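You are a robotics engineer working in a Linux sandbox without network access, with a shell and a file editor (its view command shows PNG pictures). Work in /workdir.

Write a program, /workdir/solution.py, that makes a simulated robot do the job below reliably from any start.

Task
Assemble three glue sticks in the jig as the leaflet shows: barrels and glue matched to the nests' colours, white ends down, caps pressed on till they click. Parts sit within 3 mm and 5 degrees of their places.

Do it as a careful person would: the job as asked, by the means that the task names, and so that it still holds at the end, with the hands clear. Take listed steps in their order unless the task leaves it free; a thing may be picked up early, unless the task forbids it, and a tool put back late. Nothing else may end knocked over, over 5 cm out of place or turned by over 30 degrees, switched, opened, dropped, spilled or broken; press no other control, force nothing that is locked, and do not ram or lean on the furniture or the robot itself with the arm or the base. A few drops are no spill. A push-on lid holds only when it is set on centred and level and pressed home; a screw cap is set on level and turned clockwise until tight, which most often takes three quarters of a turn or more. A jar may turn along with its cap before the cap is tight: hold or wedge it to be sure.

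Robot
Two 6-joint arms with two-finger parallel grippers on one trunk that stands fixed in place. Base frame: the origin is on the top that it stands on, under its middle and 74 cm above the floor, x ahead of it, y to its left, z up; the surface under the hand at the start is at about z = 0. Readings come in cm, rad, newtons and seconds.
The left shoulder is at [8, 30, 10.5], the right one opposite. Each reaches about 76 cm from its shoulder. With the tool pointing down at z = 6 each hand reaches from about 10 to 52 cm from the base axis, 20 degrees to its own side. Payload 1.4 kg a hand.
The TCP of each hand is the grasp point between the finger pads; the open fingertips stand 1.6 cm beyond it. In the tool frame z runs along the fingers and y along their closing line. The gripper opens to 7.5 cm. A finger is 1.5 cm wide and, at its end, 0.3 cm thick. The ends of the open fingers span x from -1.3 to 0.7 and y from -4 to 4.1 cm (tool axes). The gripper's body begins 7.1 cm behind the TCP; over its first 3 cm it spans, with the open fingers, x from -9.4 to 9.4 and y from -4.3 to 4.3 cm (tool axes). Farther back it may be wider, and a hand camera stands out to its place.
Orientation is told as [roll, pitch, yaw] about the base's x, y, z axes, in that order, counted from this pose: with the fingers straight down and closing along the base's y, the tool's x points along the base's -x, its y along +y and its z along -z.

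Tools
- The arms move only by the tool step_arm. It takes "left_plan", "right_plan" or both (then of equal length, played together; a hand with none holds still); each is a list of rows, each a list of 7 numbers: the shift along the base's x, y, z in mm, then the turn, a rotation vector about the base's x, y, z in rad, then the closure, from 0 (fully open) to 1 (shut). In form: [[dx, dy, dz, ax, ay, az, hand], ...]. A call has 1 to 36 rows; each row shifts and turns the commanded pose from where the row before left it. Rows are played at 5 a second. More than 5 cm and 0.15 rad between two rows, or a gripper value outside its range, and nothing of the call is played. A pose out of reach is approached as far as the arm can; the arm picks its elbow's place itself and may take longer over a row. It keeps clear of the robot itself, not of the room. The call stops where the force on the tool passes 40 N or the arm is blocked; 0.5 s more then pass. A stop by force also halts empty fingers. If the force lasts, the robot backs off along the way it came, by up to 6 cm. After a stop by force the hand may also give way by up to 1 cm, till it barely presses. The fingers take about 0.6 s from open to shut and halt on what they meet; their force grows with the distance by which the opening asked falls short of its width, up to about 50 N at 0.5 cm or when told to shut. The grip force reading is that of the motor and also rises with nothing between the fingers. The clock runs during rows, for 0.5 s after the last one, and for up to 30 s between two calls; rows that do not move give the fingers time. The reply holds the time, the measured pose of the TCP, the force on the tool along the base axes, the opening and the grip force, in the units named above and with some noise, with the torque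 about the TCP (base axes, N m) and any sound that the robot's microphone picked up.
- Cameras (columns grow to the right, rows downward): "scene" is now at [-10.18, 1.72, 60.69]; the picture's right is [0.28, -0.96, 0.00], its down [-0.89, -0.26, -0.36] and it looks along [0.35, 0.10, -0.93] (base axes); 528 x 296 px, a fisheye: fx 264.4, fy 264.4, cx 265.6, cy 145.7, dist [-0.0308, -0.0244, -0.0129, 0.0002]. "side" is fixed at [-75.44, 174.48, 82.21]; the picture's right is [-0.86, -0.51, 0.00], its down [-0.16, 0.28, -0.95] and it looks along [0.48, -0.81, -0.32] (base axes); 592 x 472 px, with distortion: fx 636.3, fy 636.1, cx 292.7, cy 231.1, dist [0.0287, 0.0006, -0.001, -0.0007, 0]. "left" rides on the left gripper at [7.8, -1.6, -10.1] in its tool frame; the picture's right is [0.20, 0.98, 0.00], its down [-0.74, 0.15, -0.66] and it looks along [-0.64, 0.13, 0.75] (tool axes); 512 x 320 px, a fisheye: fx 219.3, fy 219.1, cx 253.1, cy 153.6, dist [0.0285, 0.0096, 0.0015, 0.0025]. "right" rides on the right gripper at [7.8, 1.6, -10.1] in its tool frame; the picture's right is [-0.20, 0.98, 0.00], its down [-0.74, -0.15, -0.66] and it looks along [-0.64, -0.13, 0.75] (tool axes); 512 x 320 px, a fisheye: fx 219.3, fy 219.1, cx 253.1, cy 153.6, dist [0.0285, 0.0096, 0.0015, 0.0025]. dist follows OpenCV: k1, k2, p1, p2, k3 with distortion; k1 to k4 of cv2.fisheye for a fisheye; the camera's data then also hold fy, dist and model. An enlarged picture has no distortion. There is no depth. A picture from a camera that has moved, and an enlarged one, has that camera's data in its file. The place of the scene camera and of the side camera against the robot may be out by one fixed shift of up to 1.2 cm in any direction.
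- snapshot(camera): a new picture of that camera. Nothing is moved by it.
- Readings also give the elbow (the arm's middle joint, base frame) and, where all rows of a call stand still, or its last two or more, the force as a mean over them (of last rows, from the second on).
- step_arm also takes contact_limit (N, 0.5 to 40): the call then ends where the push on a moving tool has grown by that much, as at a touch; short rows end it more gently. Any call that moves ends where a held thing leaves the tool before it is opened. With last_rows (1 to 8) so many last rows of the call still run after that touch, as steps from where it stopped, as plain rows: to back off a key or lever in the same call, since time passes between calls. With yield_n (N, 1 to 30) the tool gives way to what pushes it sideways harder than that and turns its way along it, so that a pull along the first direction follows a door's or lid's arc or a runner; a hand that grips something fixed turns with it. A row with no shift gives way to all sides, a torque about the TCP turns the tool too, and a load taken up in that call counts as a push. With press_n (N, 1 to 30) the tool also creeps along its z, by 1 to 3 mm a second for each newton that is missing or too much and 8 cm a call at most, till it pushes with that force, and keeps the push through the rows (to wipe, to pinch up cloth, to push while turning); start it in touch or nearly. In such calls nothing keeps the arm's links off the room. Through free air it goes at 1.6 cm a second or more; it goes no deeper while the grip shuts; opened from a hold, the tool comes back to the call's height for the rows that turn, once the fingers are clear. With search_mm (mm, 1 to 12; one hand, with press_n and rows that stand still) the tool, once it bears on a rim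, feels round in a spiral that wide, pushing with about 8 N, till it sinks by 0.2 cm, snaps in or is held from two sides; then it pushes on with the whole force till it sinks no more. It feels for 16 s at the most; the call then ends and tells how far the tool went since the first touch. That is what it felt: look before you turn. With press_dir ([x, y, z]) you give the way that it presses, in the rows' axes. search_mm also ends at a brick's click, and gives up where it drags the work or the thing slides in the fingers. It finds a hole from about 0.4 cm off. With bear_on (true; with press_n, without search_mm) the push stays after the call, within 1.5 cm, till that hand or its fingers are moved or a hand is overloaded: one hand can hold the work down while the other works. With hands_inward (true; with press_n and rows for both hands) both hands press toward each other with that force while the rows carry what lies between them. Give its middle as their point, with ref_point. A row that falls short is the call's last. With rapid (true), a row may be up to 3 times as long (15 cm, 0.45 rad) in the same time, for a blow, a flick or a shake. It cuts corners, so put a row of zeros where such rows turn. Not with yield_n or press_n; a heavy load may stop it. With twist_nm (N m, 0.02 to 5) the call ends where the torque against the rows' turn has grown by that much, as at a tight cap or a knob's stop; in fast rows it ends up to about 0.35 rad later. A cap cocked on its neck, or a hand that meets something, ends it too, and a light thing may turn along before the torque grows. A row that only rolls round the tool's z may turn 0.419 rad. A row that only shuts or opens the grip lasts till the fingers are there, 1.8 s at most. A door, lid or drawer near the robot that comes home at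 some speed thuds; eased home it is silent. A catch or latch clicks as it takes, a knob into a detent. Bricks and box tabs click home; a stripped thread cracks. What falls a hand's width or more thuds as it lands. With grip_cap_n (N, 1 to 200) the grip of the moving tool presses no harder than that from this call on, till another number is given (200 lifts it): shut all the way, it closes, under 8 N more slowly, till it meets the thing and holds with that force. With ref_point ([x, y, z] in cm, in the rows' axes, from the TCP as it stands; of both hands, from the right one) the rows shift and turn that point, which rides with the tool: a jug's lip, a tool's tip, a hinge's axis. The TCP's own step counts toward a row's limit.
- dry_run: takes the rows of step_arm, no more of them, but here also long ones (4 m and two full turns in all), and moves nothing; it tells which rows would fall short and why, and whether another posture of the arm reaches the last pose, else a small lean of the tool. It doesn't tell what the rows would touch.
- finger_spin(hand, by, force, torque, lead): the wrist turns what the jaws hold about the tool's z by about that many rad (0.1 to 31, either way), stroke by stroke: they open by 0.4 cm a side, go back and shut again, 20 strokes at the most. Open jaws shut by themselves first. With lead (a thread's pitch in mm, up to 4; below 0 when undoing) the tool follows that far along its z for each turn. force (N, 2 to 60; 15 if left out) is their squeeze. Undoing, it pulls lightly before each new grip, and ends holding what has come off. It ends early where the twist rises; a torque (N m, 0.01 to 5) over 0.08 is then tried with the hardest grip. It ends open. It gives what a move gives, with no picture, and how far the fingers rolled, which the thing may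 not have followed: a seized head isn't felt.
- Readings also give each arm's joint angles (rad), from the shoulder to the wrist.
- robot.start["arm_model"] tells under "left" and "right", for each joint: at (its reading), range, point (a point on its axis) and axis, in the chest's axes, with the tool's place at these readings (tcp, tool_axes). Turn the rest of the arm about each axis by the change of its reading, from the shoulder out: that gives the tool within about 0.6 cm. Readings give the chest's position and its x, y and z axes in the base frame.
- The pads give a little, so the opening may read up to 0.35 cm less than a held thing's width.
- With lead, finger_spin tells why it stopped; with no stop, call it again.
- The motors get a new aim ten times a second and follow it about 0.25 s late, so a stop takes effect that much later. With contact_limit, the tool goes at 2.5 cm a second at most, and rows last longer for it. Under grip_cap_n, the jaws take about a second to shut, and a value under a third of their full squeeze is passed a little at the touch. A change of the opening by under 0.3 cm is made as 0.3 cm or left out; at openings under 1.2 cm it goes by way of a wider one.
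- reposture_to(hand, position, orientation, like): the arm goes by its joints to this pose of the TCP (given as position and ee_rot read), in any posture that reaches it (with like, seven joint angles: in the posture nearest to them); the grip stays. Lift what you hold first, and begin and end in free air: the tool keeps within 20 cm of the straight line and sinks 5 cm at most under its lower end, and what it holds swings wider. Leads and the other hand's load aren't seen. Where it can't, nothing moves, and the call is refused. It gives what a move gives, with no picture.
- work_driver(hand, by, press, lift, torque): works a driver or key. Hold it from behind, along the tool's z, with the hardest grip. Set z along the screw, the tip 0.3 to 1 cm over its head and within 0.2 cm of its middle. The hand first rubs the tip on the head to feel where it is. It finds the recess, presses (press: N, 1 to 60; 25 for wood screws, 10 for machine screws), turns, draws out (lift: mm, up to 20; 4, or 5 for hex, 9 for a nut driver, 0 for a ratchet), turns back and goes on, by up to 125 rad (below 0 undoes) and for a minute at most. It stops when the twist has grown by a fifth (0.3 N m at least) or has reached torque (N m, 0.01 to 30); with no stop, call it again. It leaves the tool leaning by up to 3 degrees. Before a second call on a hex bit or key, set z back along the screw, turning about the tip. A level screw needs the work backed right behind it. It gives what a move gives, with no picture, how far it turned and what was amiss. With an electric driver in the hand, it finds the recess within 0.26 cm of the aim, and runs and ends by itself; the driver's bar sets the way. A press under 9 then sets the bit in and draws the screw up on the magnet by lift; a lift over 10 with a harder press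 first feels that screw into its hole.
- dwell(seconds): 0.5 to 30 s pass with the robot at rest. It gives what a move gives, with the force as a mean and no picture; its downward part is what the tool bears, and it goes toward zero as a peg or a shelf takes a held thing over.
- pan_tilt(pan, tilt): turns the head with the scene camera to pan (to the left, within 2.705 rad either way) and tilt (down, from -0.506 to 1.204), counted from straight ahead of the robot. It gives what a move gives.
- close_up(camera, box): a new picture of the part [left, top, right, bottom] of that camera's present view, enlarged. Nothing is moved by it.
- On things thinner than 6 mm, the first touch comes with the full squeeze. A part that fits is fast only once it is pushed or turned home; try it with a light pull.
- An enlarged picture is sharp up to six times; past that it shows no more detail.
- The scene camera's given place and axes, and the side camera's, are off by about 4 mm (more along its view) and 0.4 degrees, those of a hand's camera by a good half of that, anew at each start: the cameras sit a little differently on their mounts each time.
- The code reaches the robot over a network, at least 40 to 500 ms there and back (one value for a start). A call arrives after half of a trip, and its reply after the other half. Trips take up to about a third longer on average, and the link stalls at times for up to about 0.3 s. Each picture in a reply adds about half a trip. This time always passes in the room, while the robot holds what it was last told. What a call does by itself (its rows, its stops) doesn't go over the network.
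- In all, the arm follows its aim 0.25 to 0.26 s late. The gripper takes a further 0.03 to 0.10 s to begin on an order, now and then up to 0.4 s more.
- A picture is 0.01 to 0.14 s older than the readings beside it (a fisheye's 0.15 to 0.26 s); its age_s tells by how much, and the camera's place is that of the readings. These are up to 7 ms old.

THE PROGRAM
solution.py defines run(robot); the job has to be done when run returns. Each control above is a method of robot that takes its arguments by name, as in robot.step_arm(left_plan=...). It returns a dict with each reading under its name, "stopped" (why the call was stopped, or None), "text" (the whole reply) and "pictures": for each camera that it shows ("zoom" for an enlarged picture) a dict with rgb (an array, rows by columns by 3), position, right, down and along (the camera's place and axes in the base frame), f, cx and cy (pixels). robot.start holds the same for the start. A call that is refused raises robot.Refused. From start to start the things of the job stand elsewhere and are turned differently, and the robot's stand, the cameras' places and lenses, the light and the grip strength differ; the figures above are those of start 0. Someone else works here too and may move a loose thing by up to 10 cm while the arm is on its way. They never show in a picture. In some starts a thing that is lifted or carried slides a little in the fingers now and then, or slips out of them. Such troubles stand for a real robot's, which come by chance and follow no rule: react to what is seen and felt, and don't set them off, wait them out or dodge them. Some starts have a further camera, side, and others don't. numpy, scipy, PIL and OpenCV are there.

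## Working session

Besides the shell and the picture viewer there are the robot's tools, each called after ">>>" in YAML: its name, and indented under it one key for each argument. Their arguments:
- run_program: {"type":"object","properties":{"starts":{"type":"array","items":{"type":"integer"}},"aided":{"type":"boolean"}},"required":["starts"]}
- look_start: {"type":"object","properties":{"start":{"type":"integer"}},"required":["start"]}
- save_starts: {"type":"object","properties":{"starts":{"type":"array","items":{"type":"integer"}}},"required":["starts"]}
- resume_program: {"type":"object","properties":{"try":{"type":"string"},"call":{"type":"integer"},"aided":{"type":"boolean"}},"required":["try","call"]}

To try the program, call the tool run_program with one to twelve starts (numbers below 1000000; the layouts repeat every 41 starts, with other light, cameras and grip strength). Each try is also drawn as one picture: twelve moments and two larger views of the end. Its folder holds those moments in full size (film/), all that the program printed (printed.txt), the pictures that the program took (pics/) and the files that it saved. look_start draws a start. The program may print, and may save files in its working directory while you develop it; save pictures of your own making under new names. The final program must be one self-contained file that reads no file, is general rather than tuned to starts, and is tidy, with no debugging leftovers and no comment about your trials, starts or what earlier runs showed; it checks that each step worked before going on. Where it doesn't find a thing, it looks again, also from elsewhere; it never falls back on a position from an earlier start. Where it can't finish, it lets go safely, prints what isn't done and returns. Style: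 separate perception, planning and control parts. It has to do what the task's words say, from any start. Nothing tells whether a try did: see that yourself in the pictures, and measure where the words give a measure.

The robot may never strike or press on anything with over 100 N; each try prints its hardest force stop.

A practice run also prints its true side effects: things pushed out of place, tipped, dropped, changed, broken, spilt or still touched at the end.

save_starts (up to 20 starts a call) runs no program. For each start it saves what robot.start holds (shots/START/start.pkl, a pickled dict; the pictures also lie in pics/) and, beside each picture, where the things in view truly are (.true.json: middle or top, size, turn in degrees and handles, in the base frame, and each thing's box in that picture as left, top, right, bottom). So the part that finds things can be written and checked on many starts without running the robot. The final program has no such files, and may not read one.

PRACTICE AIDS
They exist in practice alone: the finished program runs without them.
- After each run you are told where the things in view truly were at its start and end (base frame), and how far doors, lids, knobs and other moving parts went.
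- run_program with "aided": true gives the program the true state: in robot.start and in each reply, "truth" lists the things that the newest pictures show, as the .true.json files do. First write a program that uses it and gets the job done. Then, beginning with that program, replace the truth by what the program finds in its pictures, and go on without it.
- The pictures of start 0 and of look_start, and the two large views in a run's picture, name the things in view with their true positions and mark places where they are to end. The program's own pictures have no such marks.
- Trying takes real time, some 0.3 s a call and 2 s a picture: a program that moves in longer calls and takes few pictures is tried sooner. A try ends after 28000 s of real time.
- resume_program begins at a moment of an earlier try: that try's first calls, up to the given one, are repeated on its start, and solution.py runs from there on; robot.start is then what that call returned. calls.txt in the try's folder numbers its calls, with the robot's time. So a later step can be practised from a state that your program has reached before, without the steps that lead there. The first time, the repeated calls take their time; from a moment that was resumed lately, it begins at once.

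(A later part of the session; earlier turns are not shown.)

```bash
cd /workdir; ls; ls dev; wc -l dev/p*.py; cat dev/build.sh; ls runs | tail -15
```

```text
__pycache__
dev
final.py
pics
runs
shots
solution.py
start0
view
build.sh
calls.py
devlib.py
ds.py
e1.py
e2.py
e3.py
e4.py
e5.py
exp_base.py
jigfit.py
joints.py
kin0.py
mont.py
moved.py
multi.py
p1_base.py
p2_see.py
p2b_survey.py
p3_plan.py
p4_ctrl.py
p5_task.py
p9_dev.py
pics.py
replay.py
seg.sh
show.py
slides.py
sub.py
sum.py
t_acc.py
t_aim.py
t_aim2.py
t_aim3.py
t_alike.py
t_bar.py
t_cal.py
t_conf.py
t_crop.py
t_dark.py
t_dark2.py
t_disc.py
t_fall.py
t_first.py
t_h.py
t_hand.py
t_jig.py
t_lag.py
t_mouth.py
t_neg.py
t_open.py
t_plan.py
t_press.py
t_press2.py
t_prior.py
t_prior2.py
t_prior3.py
t_prior4.py
t_prior5.py
t_prior_data.py
t_prof.py
t_refit.py
t_replay.py
t_rough.py
t_round.py
t_shape.py
t_stuck.py
t_survey.py
t_tight.py
t_zoom.py
track.py
vis0.py
   142 dev/p1_base.py
   439 dev/p2_see.py
   374 dev/p2b_survey.py
   454 dev/p3_plan.py
   212 dev/p4_ctrl.py
   535 dev/p5_task.py
   105 dev/p9_dev.py
    10 dev/pics.py
  2271 total
#!/bin/bash
cd /workdir/dev
cat p1_base.py p2_see.py p2b_survey.py p3_plan.py p4_ctrl.py p5_task.py > ../final.py
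if [ "$1" = final ]; then cp ../final.py ../solution.py; else cat ../final.py p9_dev.py > ../solution.py; echo "DROPS=dict($1)" >> ../solution.py; fi
python3 -m py_compile ../solution.py && wc -l ../solution.py
029_start165
029_start166
029_start167
029_start168
029_start169
030_start130
030_start157
030_start162
030_start165
030_start170
030_start171
030_start172
030_start173
030_start174
030_start206
```

```bash
cd /workdir; grep -n "survey leaflet\|sight core\|passed over\|not where" runs/030_start165/out.txt | cut -c1-220 | head -60
```

```text
29:[  14    11] passed over [('core', 'yellow'), ('core', 'purple'), ('core', 'blue')]
30:[  14    11] survey leaflet [ 41.59 -14.52  -0.04] spots 43 yellow barrel [28.1  2.4  2.7]; purple barrel [28.3 15.5  2.7]; blue barrel [28.2  8.9  2.8]; cap [ 43.1 -44.2   1.7]; cap [ 37.7 -54.9   1.8]; cap [ 40.5 -4
39:[  24    91] passed over [('core', 'yellow'), ('core', 'blue')]
40:[  24    91] survey leaflet [ 41.59 -14.52  -0.04] spots 43 yellow barrel [28.1  2.4  2.7]; purple barrel [28.3 15.5  2.7]; blue barrel [28.2  8.9  2.8]; cap [ 37.7 -54.9   1.8]; purple core [  9.  -52.    4.6]; cap [
59:[  34   126] survey leaflet [ 41.59 -14.52  -0.04] spots 43 yellow barrel [28.1  2.4  2.7]; purple barrel [28.3 15.5  2.7]; blue barrel [28.2  8.9  2.8]; purple core [  9.  -52.    4.6]; cap [ 42.8 -44.9   1.6]; cap [
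70:[  44   190] survey leaflet [ 41.59 -14.52  -0.04] spots 40 yellow barrel [28.1  2.4  2.7]; purple barrel [28.3 15.5  2.7]; blue barrel [28.2  8.9  2.8]; purple core [  9.  -52.    4.6]; cap [ 40.  -50.2   1.7]; cap [
79:[  60   259] passed over [('core', 'blue')]
80:[  60   259] survey leaflet [ 41.59 -14.52  -0.04] spots 40 yellow barrel [28.1  2.4  2.7]; purple barrel [28.3 15.5  2.7]; blue barrel [28.2  8.9  2.8]; purple core [  9.  -52.    4.6]; cap [ 40.  -50.2   1.7]; cap [
85:[  67   279] survey leaflet [ 41.59 -14.52  -0.04] spots 40 yellow barrel [28.1  2.4  2.7]; purple barrel [28.3 15.5  2.7]; blue barrel [28.2  8.9  2.8]; purple core [  9.  -52.    4.6]; cap [ 37.5 -55.6   1.7]; yello
98:[  72   304] survey leaflet [ 41.59 -14.52  -0.04] spots 40 yellow barrel [28.1  2.4  2.7]; purple barrel [28.3 15.5  2.7]; blue barrel [28.2  8.9  2.8]; purple core [  9.  -52.    4.6]; yellow core [ 11.5 -49.    1.9
101:[  80   339] survey leaflet [ 41.59 -14.52  -0.04] spots 39 yellow barrel [28.1  2.4  2.7]; purple barrel [28.3 15.5  2.7]; blue barrel [28.2  8.9  2.8]; purple core [  9.  -52.    4.6]; yellow core [ 11.5 -49.    1.
122:[ 124   429] survey leaflet [ 41.59 -14.52  -0.04] spots 36 yellow barrel [28.1  2.4  2.7]; purple barrel [28.3 15.5  2.7]; purple core [  9.  -52.    4.6]; yellow core [ 11.5 -49.    1.9]; cap [ 37.5 -55.6   1.7]; c
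131:[ 130   454] survey leaflet [ 41.59 -14.52  -0.04] spots 36 yellow barrel [28.1  2.4  2.7]; purple barrel [28.3 15.5  2.7]; purple core [  9.  -52.    4.6]; yellow core [ 11.5 -49.    1.9]; cap [ 37.5 -55.6   1.7]; c
155:[ 179   550] survey leaflet [ 41.59 -14.52  -0.04] spots 40 yellow barrel [28.1  2.4  2.7]; purple core [  9.  -52.    4.6]; yellow core [ 11.5 -49.    1.9]; cap [ 37.5 -55.6   1.7]; cap [ 44.2 -44.    1.7]; cap [ 41
176:[ 216   602] survey leaflet [ 41.59 -14.52  -0.04] spots 39 purple core [  9.  -52.    4.6]; yellow core [ 11.5 -49.    1.9]; cap [ 37.5 -55.6   1.7]; cap [ 44.2 -44.    1.7]; cap [ 41.4 -49.4   1.7]; blue core [ 42.
178:[ 219   638]   NO sight core blue like 0.33 sup 0.16 n 15 d [-0.52 -0.62 -0.37] 0.3deg centre [ 42.05 -40.19   4.7 ] tilt 174.1 true [14.0, -41.3, 4.8] 0
179:[ 219   638]   NO sight core blue like 0.35 sup 0.13 n 13 d [-0.55  0.21 -0.17] 7.6deg centre [ 42.47 -39.71   4.93] tilt 171.3 true [14.0, -41.3, 4.8] 0
180:[ 219   638] take raised the blue core is not where it was
181:[ 219   638] PRINT Setback: the blue core is not where it was
184:[ 228   645] survey leaflet [ 41.59 -14.52  -0.04] spots 38 purple core [  9.  -52.    4.6]; yellow core [ 11.5 -49.    1.9]; cap [ 37.5 -55.6   1.7]; cap [ 44.2 -44.    1.7]; cap [ 41.4 -49.4   1.7]
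185:[ 234   670] survey leaflet [ 41.59 -14.52  -0.04] spots 38 purple core [  9.  -52.    4.6]; yellow core [ 11.5 -49.    1.9]; cap [ 37.5 -55.6   1.7]; cap [ 44.2 -44.    1.7]; cap [ 41.4 -49.4   1.7]
197:[ 238   683] survey leaflet [ 41.59 -14.52  -0.04] spots 38 purple core [  9.  -52.    4.6]; yellow core [ 11.5 -49.    1.9]; cap [ 42.8 -44.9   1.6]; cap [ 40.  -50.2   1.8]; cap [ 37.4 -55.6   1.7]
199:[ 244   726]   NO sight core purple like 0.40 sup 0.50 n 87 d [-1.91 -1.85  0.76] 1.2deg centre [  7.12 -53.77   5.35] tilt 0.8 true [9.4, -52.3, 4.8] 0
200:[ 244   726]   NO sight core purple like 0.04 sup 0.15 n 25 d [-0.13  0.37 -0.22] 2.7deg centre [  8.85 -51.83   4.37] tilt 3.0 true [9.4, -52.3, 4.8] 0
201:[ 244   726] take raised the purple core is not where it was
202:[ 244   726] PRINT Setback: the purple core is not where it was
206:[ 254   734] survey leaflet [ 41.59 -14.52  -0.04] spots 40 yellow core [ 11.5 -49.    1.9]; cap [ 42.8 -44.9   1.6]; cap [ 40.  -50.2   1.8]; cap [ 37.4 -55.6   1.7]
216:[ 261   766] survey leaflet [ 41.59 -14.52  -0.04] spots 40 yellow core [ 11.5 -49.    1.9]; cap [ 37.4 -55.6   1.7]; purple core [  8.9 -52.    4.6]; cap [ 44.2 -44.    1.7]; cap [ 41.4 -49.4   1.7]
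222:[ 265   795] survey leaflet [ 41.59 -14.52  -0.04] spots 40 yellow core [ 11.5 -49.    1.9]; purple core [  8.9 -52.    4.6]; cap [ 44.2 -44.    1.7]; cap [ 37.5 -55.6   1.7]; cap [ 40.  -50.2   1.8]
224:[ 271   864]   NO sight core yellow like 0.41 sup 0.16 n 21 d [-1.83  0.87  0.36] 1.3deg centre [  9.58 -48.14   2.21] tilt 87.6 true [11.7, -46.8, 4.8] 0
225:[ 271   864]   NO sight core yellow like 0.24 sup 0.14 n 21 d [-0.27 -0.   -0.28] 4.4deg centre [ 11.28 -48.92   1.98] tilt 82.3 true [11.7, -46.8, 4.8] 0
226:[ 271   864]   NO sight core yellow like 0.24 sup 0.13 n 20 d [0.02 0.1  0.49] 5.8deg centre [ 11.19 -48.9    3.18] tilt 105.4 true [11.7, -46.8, 4.8] 0
227:[ 271   864]   NO sight core yellow like 0.27 sup 0.16 n 28 d [-0.08 -0.03 -0.16] 3.7deg centre [ 11.34 -48.92   3.13] tilt 68.6 true [11.7, -46.8, 4.8] 0
228:[ 271   864] take raised the yellow core is not where it was
229:[ 271   864] PRINT Setback: the yellow core is not where it was
234:[ 282   873] passed over [('core', 'yellow'), ('core', 'blue')]
235:[ 282   873] survey leaflet [ 41.59 -14.52  -0.04] spots 41 purple core [  8.9 -52.    4.6]; cap [ 44.2 -44.    1.7]; cap [ 37.5 -55.6   1.7]; cap [ 40.  -50.2   1.8]
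246:[ 293   907] passed over [('core', 'yellow')]
247:[ 293   907] survey leaflet [ 41.59 -14.52  -0.04] spots 41 purple core [  8.9 -52.    4.6]; cap [ 44.2 -44.    1.7]; cap [ 37.5 -55.6   1.7]; cap [ 41.4 -49.4   1.7]; blue core [ 38.5 -46.1   2.1]
255:[ 299   946] survey leaflet [ 41.59 -14.52  -0.04] spots 41 purple core [  8.9 -52.    4.6]; cap [ 42.8 -44.9   1.6]; cap [ 40.1 -50.2   1.7]; cap [ 37.5 -55.6   1.7]
264:[ 309   995] survey leaflet [ 41.59 -14.52  -0.04] spots 41 purple core [  8.9 -52.    4.6]; cap [ 40.1 -50.2   1.7]; cap [ 37.5 -55.6   1.7]; cap [ 43.1 -44.2   1.7]; yellow core [ 11.8 -49.    1.8]
276:[ 315  1053] survey leaflet [ 41.59 -14.52  -0.04] spots 41 purple core [  8.9 -52.    4.6]; cap [ 37.5 -55.6   1.7]; yellow core [ 11.8 -49.    1.8]; cap [ 44.2 -44.    1.7]; cap [ 41.5 -49.4   1.7]; blue core [ 45.
278:[ 321  1091]   ok sight core purple like 0.99 sup 0.86 n 147 d [-1.41 -2.08  0.76] 2.0deg centre [  7.61 -53.92   5.39] tilt 1.7 true [9.4, -52.3, 4.8] 0
280:[ 324  1094]   ok sight core purple like 0.99 sup 0.87 n 152 d [-0.05  0.    0.05] 0.3deg centre [  7.56 -53.89   5.44] tilt 1.9 true [9.4, -52.3, 4.8] 0
297:[ 358  1139] survey leaflet [ 41.59 -14.52  -0.04] spots 40 cap [ 37.5 -55.6   1.7]; yellow core [ 11.8 -49.    1.8]; cap [ 44.2 -44.    1.7]; cap [ 41.5 -49.4   1.7]
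299:[ 364  1163] survey leaflet [ 41.59 -14.52  -0.04] spots 40 cap [ 37.5 -55.6   1.7]; yellow core [ 11.8 -49.    1.8]; cap [ 44.2 -44.    1.7]; cap [ 41.5 -49.4   1.7]
310:[ 370  1176] survey leaflet [ 41.59 -14.52  -0.04] spots 40 yellow core [ 11.8 -49.    1.8]; cap [ 42.8 -44.9   1.6]; cap [ 40.  -50.2   1.7]; cap [ 37.5 -55.6   1.7]
318:[ 407  1354]   NO sight core blue like 0.50 sup 0.43 n 73 d [ 0.19 -1.32  0.05] 1.8deg centre [ 44.23 -42.59   1.24] tilt 75.4 true [14.0, -41.3, 4.8] 0
319:[ 407  1354]   NO sight core blue like 0.57 sup 0.41 n 66 d [ 0.04 -1.2   0.22] 2.5deg centre [ 44.   -42.49   1.16] tilt 78.8 true [14.0, -41.3, 4.8] 0
320:[ 407  1354]   NO sight core blue like 0.59 sup 0.27 n 45 d [-0.44 -0.99 -1.81] 12.9deg centre [ 43.69 -42.25   1.36] tilt 78.1 true [14.0, -41.3, 4.8] 0
321:[ 407  1354]   NO sight core blue like 0.49 sup 0.21 n 34 d [-0.27 -1.15  0.35] 14.4deg centre [ 43.63 -41.91   1.62] tilt 75.1 true [14.0, -41.3, 4.8] 0
322:[ 407  1354] take raised the blue core is not where it was
323:[ 407  1354] PRINT Setback: the blue core is not where it was
326:[ 416  1362] survey leaflet [ 41.59 -14.52  -0.04] spots 43 yellow core [ 11.8 -49.    1.8]; cap [ 42.8 -44.9   1.6]; cap [ 40.  -50.2   1.7]; cap [ 37.5 -55.6   1.7]
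337:[ 422  1388] survey leaflet [ 41.59 -14.52  -0.04] spots 43 yellow core [ 11.8 -49.    1.8]; cap [ 37.5 -55.6   1.7]; cap [ 44.2 -44.    1.7]; cap [ 41.5 -49.4   1.7]; blue core [ 38.5 -46.1   2.1]
339:[ 428  1428]   NO sight core yellow like 0.53 sup 0.20 n 24 d [-0.68 -0.63  0.24] 26.9deg centre [  9.08 -49.66   2.06] tilt 86.3 true [11.7, -46.8, 4.8] 0
340:[ 428  1428]   NO sight core yellow like 0.26 sup 0.08 n 12 d [-0.18  0.21  0.21] 3.7deg centre [ 11.36 -48.83   1.93] tilt 87.8 true [11.7, -46.8, 4.8] 0
341:[ 428  1428]   NO sight core yellow like 0.24 sup 0.16 n 28 d [ 0.27 -0.19  0.51] 8.8deg centre [ 11.57 -49.15   2.97] tilt 106.7 true [11.7, -46.8, 4.8] 0
342:[ 428  1428]   NO sight core yellow like 0.24 sup 0.13 n 20 d [ 0.15 -0.14 -0.35] 7.7deg centre [ 11.44 -49.1    2.87] tilt 67.8 true [11.7, -46.8, 4.8] 0
343:[ 428  1428] take raised the yellow core is not where it was
```

```bash
cd /workdir; cat dev/p2b_survey.py
```

```text
@dataclass
class Part:
    kind: str
    colour: str    # None for a cap
    pose: np.ndarray
    ends_known: bool = True

    def __str__(self):
        return f"{self.colour} {self.kind}" if self.colour else self.kind

    @property
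    def key(self):
        return self.kind, self.colour

    @property
    def shape(self):
        return SHAPES[self.kind]

    @property
    def model(self):
        return RoundModel(self.kind, self.colour)

    @property
    def centre(self):
        return origin(self.pose) + self.shape.length / 2 * axis_of(self.pose)

    @property
    def upright(self):
        return abs(axis_of(self.pose)[2]) > 0.95

    @property
    def solid(self):
        return Solid.rod(*carry(self.pose, [(0, 0, 0), (0, 0, self.shape.length)]), 1.02 * self.shape.radius)

    def moved_to(self, pose):
        return replace(self, pose=pose)

    def points_like(self, other):
        return angle_between(axis_of(self.pose), axis_of(other.pose)) < 0.5

    def is_clear_of(self, solids):
        points = carry(self.pose, np.outer(np.linspace(0.2, 0.8, 4) * self.shape.length, UP))
        return all(solid.distance(points).min() > 0.5 * self.shape.radius for solid in solids)

    def tipped(self, angle):
        """The lying part with one end raised."""
        tipping = motion(np.r_[self.shape.length / 2 * abs(np.sin(angle)) * UP, angle * self.pose[:3, 1]], self.centre)
        return self.moved_to(tipping @ self.pose)

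    def look_alikes(self):
        """The poses that a rough search may have taken for this one: a cap is much the same from all sides."""
        if self.kind != "cap":
            return [self] if self.upright else [self, self.tipped(0.25), self.tipped(-0.25)]
        axes = [UP, *unit(heading(np.arange(6) * np.pi / 3) + 1.8 * UP), *heading(np.arange(6) * np.pi / 6)]
        return [self.moved_to(axial_pose(self.centre - self.shape.length / 2 * axis, axis)) for axis in axes]

    def read_ends(self, view, blinds):
        """A cap has the same outline either way round: turns the pose round if the end in view demands it."""
        if self.kind == "cap":
            reverse = self.pose @ make_pose(self.shape.length * UP, turn(np.pi * EY))
            near, far = sorted((self.pose, reverse), key=lambda end: norm(origin(end) - view.eye))
            is_open = cap_end_is_open(view, near, blinds)
            if is_open is not None:
                self.pose, self.ends_known = near if is_open else far, True

    def guess(self, across, height, tilt, yaw=0.0):
        """The part near where it is, with these sigmas; a lying part may also be turned by `yaw`."""
        turns = tilt * self.pose[:3, :2].T if self.upright else [4 * tilt * self.pose[:3, 1], (tilt + yaw) * UP]
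        return Guess(self.pose, np.diag([across, across, height]), turns, self.centre)

    def leaning_guess(self):
        return Guess(self.pose, 0.4 * np.eye(3), 0.15 * self.pose[:3, :2].T, self.centre)


def grid(*ranges):
    return np.stack(np.meshgrid(*(np.arange(*r) for r in ranges), indexing="ij"), -1).reshape(-1, len(ranges))


def level_poses(places):
    """Poses on the bench from rows of x, y and yaw."""
    return make_pose(places * [1, 1, 0], turn(places * UP))


def level_frame(point, direction):
    """The pose on the bench under a point, with x along a direction."""
    return level_poses(np.array([*point[:2], np.arctan2(direction[1], direction[0])]))


def rate_poses(view, model, poses, blinds):
    """Likeness of many poses; only the best of them are checked for what hides them."""
    scores = np.concatenate([likeness(view, model, chunk) for chunk in np.array_split(poses, len(poses) // 2000 + 1)])
    best = np.argsort(-scores)[:600]
    scores = likeness(view, model, poses[best], blinds)
    order = np.argsort(-scores)
    return poses[best][order], scores[order]


def find_fixture(view, model, places, blinds):
    """The best level pose of a large thing, from a grid of places, and its likeness."""
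    poses, _ = rate_poses(view, model, level_poses(places), blinds)
    guess = Guess(poses[0], [EX, EY], [0.05 * UP])
    pose = guess.at(search(view, model, guess, blinds))
    return pose, float(likeness(view, model, pose, blinds))


def white_gains(colours):
    """The gains that take the tint out of the nearly grey ones among some colours."""
    colours = np.reshape(colours, (-1, 3)).astype(float)
    colours = colours[(colours.max(1) < 245) & (colours.min(1) > 45)]
    tints, tint = colours / colours.mean(1, keepdims=True), np.ones(3)
    for reach in (0.2, 0.12, 0.08, 0.06):
        greyish = (norm(tints - tint) < reach) & (tints[:, 1] < 1.04)
        tint = np.median(tints[greyish], 0) if greyish.sum() > 3 else tint
    return 1 / tint


def plate_colours(view, jig):
    return view.colour_at(view.project(carry(jig, JigModel.plate_points()))[None])


def likely_jigs(view, blinds):
    """The best pose of the jig for each order of its labels, the likeliest first."""
    places = grid((16, 44, 0.9), (-40, 40, 0.9), (-0.4, 0.45, 0.1))
    found = [find_fixture(view, JigModel(order), places, blinds) for order in itertools.permutations(HUES)]
    return [pose for pose, _ in sorted(found, key=lambda pair: -pair[1])]


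def read_labels(view, jig):
    """The colour of each nest's label."""
    pixels = [view.project(carry(jig, JigModel.label_points(nest))) for nest in JigModel.NESTS]
    return max(itertools.permutations(HUES),
               key=lambda order: sum(view.tone_at(at, TONE[colour]).sum() for at, colour in zip(pixels, order)))


def resting_poses(view, kind, colour, spots, blinds):
    """Standing and lying poses at those spots of the bench where the part's tone shows."""
    shape, poses = SHAPES[kind], []
    ends, yaws = ([UP], np.arange(12) * np.pi / 12) if kind == "cap" else ([UP, -UP], np.arange(24) * np.pi / 12)
    for axes, height in ((np.array(ends), 0.3 + shape.length / 2), (heading(yaws), shape.bed + shape.radius)):
        centres = np.c_[spots, np.full(len(spots), height)]
        offsets = 0.6 * shape.radius * view.pose[:3, :2].T
        tone = np.mean([view.tone_at(view.project(centres + sign * offset), TONE[colour or "dark"])
                        for offset in offsets for sign in (-1, 1)], 0)
        centres = centres[tone > 0.45]
        centres = centres[view.shows(centres, blinds)]
        poses.append(axial_pose(centres[:, None] - shape.length / 2 * axes, axes).reshape(-1, 4, 4))
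    return poses


def likely_parts(view, kind, colour, spots, blinds, count):
    """The likeliest few standing and lying parts of a kind, at different places, the best first."""
    rated = []
    for poses in filter(len, resting_poses(view, kind, colour, spots, blinds)):
        parts = []
        for pose, score in zip(*rate_poses(view, RoundModel(kind, colour), poses, blinds)):
            part = Part(kind, colour, pose, ends_known=kind != "cap")
            if score < 0.25 or len(parts) == count:
                break
            if all(norm(part.centre - other.centre) > 2.5 for _, other in parts) and part.is_clear_of(blinds):
                parts.append((score, part))
        rated += parts
    return [part for _, part in sorted(rated, key=lambda pair: -pair[0])]


@dataclass
class Candidate:
    part: Part
    view: View
    merit: float


def best_of(candidates):
    return max(candidates, key=lambda candidate: candidate.merit, default=Candidate(None, None, 0))


class Survey:
    """One look at the bench with any of the robot's cameras, and the close-ups that it takes."""
    CLEAR, ENOUGH = 1.12, 0.85    # merits of a sighting

    def __init__(self, camera, bench, robot_solids):
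        self.camera, self.bench, self.whole, self.close_ups = camera, bench, camera.whole(), []
        self.robot_solids = [solid for solid in robot_solids if solid.distance(self.whole.eye) > 0.5]

    def blinds(self, *without):
        return self.robot_solids + self.bench.solids(*without)

    def close_up(self, point):
        for view in self.close_ups:
            if view.lens.covers(view.project(point), 0.17 * view.lens.size[0]):
                return view
        self.close_ups.append(self.camera.close_up(self.whole.pose, [point], 13))
        return self.close_ups[-1]

    def share_in_view(self, part):
        points, _, weights = part.model.probes(part.pose, self.whole.eye)
        return self.whole.shows(points[weights > 0], self.blinds(part)).mean()

    def contradicts(self, part):
        """Whether the place of a part is in view, but the part is not there."""
        if self.share_in_view(part) < 0.4:
            return False
        nearby = make_pose(grid((-0.3, 0.4, 0.3), (-0.3, 0.4, 0.3), (0, 1))) @ part.pose
        return likeness(self.whole, part.model, nearby, self.blinds(part)).max() < 0.3

    def examine(self, view, part, guess, doubt):
        """Fits a part to a close-up; `doubt` counts against it."""
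        blinds = self.blinds()
        seen = locate(view, part.model, guess, blinds, thorough=False)
        part = part.moved_to(seen.pose)
        if not (seen.sure and seen.likeness > 0.4 and part.is_clear_of(blinds)):
            return Candidate(part, view, min(seen.merit / 2, 0.5))
        part.read_ends(view, blinds)
        return Candidate(part, view, seen.merit - doubt - self.bench.doubt_about(part))

    def candidates(self, kind, colour):
        """Sightings of such a part among what is not explained yet: at rest on the bench, then leaning on something."""
        blinds, level = self.blinds(), []
        for rough in likely_parts(self.whole, kind, colour, self.bench.spots(0.8, self.whole.eye), blinds, 5):
            view = self.close_up(rough.centre)
            if not any(view is other.view for other in level):
                for part in likely_parts(view, kind, colour, self.bench.spots(0.5, view.eye), blinds, 2):
                    guess = part.guess(0.4, 0.2 if part.upright else 0.8 * part.shape.bed, 0.012, 0.12)
                    level.append(self.examine(view, part, guess, 0.15 * (part.upright == (kind == "barrel"))))
                yield best_of(level)
        for rough in sorted(level, key=lambda candidate: -candidate.merit)[:5]:
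            yield best_of(self.examine(rough.view, part, part.leaning_guess(), 0.1) for part in rough.part.look_alikes())

    def find(self, kind, colour):
        best = best_of([])
        for candidate in self.candidates(kind, colour):
            best = best_of([best, candidate])
            if best.merit > self.CLEAR:
                break
        return best

    def forget_gone(self):
        self.bench.loose = [part for part in self.bench.loose if not self.contradicts(part)]

    def find_missing(self, wary=False):
        """Looks for the parts that are missing and notes them, the clearest first.

        A partly hidden part may be taken for lying when it stands: a wary search passes it over, and tells so.
        """
        bench, passed_over = self.bench, set()
        while wanted := [key for key in bench.missing() if key not in passed_over]:
            doubtful, before = [], len(bench.loose)
            for key in wanted:
                candidate = self.find(*key)
                if candidate.merit <= self.ENOUGH:
                    continue
                if wary and self.share_in_view(candidate.part) < 0.75:
                    passed_over.add(key)
                elif candidate.merit > self.CLEAR:
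                    bench.add(candidate.part)
                else:
                    doubtful.append(candidate)
            if len(bench.loose) == before:
                if not doubtful:
                    break
                bench.add(best_of(doubtful).part)
        return bool(passed_over)


class Bench:
    """What is known of the things on the bench."""
    SEATS = {"barrel": JigModel.FLOOR, "core": 3.4, "cap": 10.05}    # heights of the parts' lower ends when home
    POLE = Solid.rod(np.zeros(3), np.array([-12.0, 0, 62]), 7.0)    # carries the head
    POLE_FOOT = Solid.rod(np.zeros(3), np.array([-5.0, 0, 26]), 5.5)
    REACH = 56    # from an arm's base

    def __init__(self, jig, model, arm_bases):
        self.jig, self.jig_model, self.arm_bases, self.leaflet = jig, model, np.array(arm_bases), None
        self.nests = {colour: carry(jig, [nest * EY])[0] for colour, nest in zip(model.colours, JigModel.NESTS)}
        self.nest_solids = [Solid.rod(nest, nest + JigModel.RIM * UP, JigModel.RADIUS) for nest in self.nests.values()]
        self.plate = Solid.box(jig, JigModel.PLATE_X, (-14.5, 14.5), (0, JigModel.FLOOR))
        self.loose, self.struck_off, self.placed, self.holders = [], [], {}, {}

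    def seated(self, kind, colour):
        """A part as it sits in the finished stick of that colour."""
        return Part(kind, None if kind == "cap" else colour, make_pose(self.nests[colour] + self.SEATS[kind] * UP))

    def is_home(self, part, colour):
        return norm(part.centre - self.seated(part.kind, colour).centre) < 0.6

    def place(self, kind, colour):
        self.placed[kind, colour] = self.seated(kind, colour)

    def stick(self, colour):
        """The parts that are home in a stick."""
        return [self.placed[kind, colour] for kind in KINDS if (kind, colour) in self.placed]

    def sits_on(self, part, colour):
        return part.upright and norm((part.centre - self.nests[colour])[:2]) < 1.0

    def loose_for(self, kind, colour):
        """The parts that may go into a stick; one that already sits on it comes before all others."""
        parts = [part for part in self.loose if part.kind == kind and part.colour in (colour, None)]
        return [part for part in parts if self.sits_on(part, colour)] or parts

    def spots(self, step, eye):
        """Places on the bench that an arm may reach and that are not seen at too flat an angle."""
        spots = grid((-8, 64, step), (-76, 76, step))
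        in_reach = norm(spots[:, None] - self.arm_bases[:, :2]).min(1) < self.REACH
        return spots[in_reach & (norm(spots - eye[:2]) < 2.4 * eye[2])]

    def missing(self):
        """Kind and colour of each part that is neither in place nor known to be lying about."""
        wanted = [self.seated(*step).key for step in itertools.product(KINDS, self.nests) if step not in self.placed]
        for part in self.loose:
            wanted.remove(part.key)
        return wanted

    def misses_near(self, part):
        """How often a sighting of such a part at this place has led nowhere."""
        return sum(other.key == part.key and norm(other.centre - part.centre) < 1.2 for other in self.struck_off)

    def doubt_about(self, part):
        """What speaks against a sighting: earlier misses, or lying sunk in the jig, as the nests' shadows seem to."""
        plate = Solid.box(self.jig, JigModel.PLATE_X, JigModel.PLATE_Y, (0, JigModel.FLOOR + 0.75 * part.shape.radius))
        return 0.12 * self.misses_near(part) + 0.25 * (plate.distance(part.centre) < 0)

    def add(self, part):
        """Notes a loose part, with the cradle under a raised barrel and the tray around three parts in a row."""
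        self.loose.append(part)
        if part.kind == "barrel" and not part.upright and part.centre[2] > 2.15:
            frame = level_frame(origin(part.pose), axis_of(part.pose))
            rail_and_pegs = ((-3.25, 3.25), (0, 1.0)), ((-2.15, -1.7), (0, 2.45)), ((1.7, 2.15), (0, 2.45))
            blocks = [Solid.box(frame, (x - 0.35, x + 0.35), ys, zs) for x in (1.6, 7.4) for ys, zs in rail_and_pegs]
            self.holders.setdefault(str(part), blocks)
        row = np.array([other.centre for other in self.loose if other.kind == part.kind and other.upright])
        if len(row) == 3:
            _, spreads, ways = np.linalg.svd((row - row.mean(0)) * [1, 1, 0])
            if 7.5 < spreads[0] < 9.5 and spreads[1] < 0.8:
                frame = level_frame(row.mean(0), ways[0])
                rims = [((-10, 10), side * np.array([3.6, 4])) for side in (-1, 1)]
                rims += [(side * np.array([9.6, 10]), (-4, 4)) for side in (-1, 1)]
                self.holders[part.kind] = [Solid.box(frame, xs, ys, (0, 1.2)) for xs, ys in rims]

    def remove(self, part):
        self.loose = [other for other in self.loose if other is not part]

    def strike_off(self, part):
        self.remove(part)
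        self.struck_off.append(part)

    def seen_in_seat(self, view, kind, colour, blinds, shift=np.zeros(3)):
        """The part as a view shows it in or on its stick, or None; `shift` is the view's known error."""
        part = self.seated(kind, colour)
        guess = part.moved_to(make_pose(shift) @ part.pose).guess(0.15, 0.4, 0.015)
        seen = locate(view, part.model, guess, blinds + self.solids(self.placed.get((kind, colour))))
        needed = 0.75 if kind == "core" else 0.55    # the rim of an empty barrel is much like a core's
        return part.moved_to(make_pose(-shift) @ seen.pose) if seen.sure and seen.support > needed else None

    def fixtures(self):
        leaflet = [] if self.leaflet is None else [LeafletModel().solid(self.leaflet)]
        return [*leaflet, *self.nest_solids]

    def solids(self, *without):
        """Everything that stands up from the bench, but for some parts."""
        parts = [part for part in [*self.loose, *self.placed.values()] if not any(part is other for other in without)]
        return self.fixtures() + [part.solid for part in parts]

    def obstacles(self, *without):
        return [self.POLE, self.plate, *itertools.chain(*self.holders.values()), *self.solids(*without)]

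    def free_spots(self, view, blinds):
        """Places near the jig where the picture shows bare bench all around."""
        spots = carry(self.jig, grid((-16, 13, 4), (-36, 45, 4), (0, 1)))
        around = spots[:, None] + np.vstack([radius * heading(np.arange(12) * np.pi / 6) for radius in (2, 4.5, 7)])
        bare = view.tone_at(view.project(around), TONE["bench"]) * view.shows(around, blinds)
        return spots[bare.mean(1) > 0.9]
```

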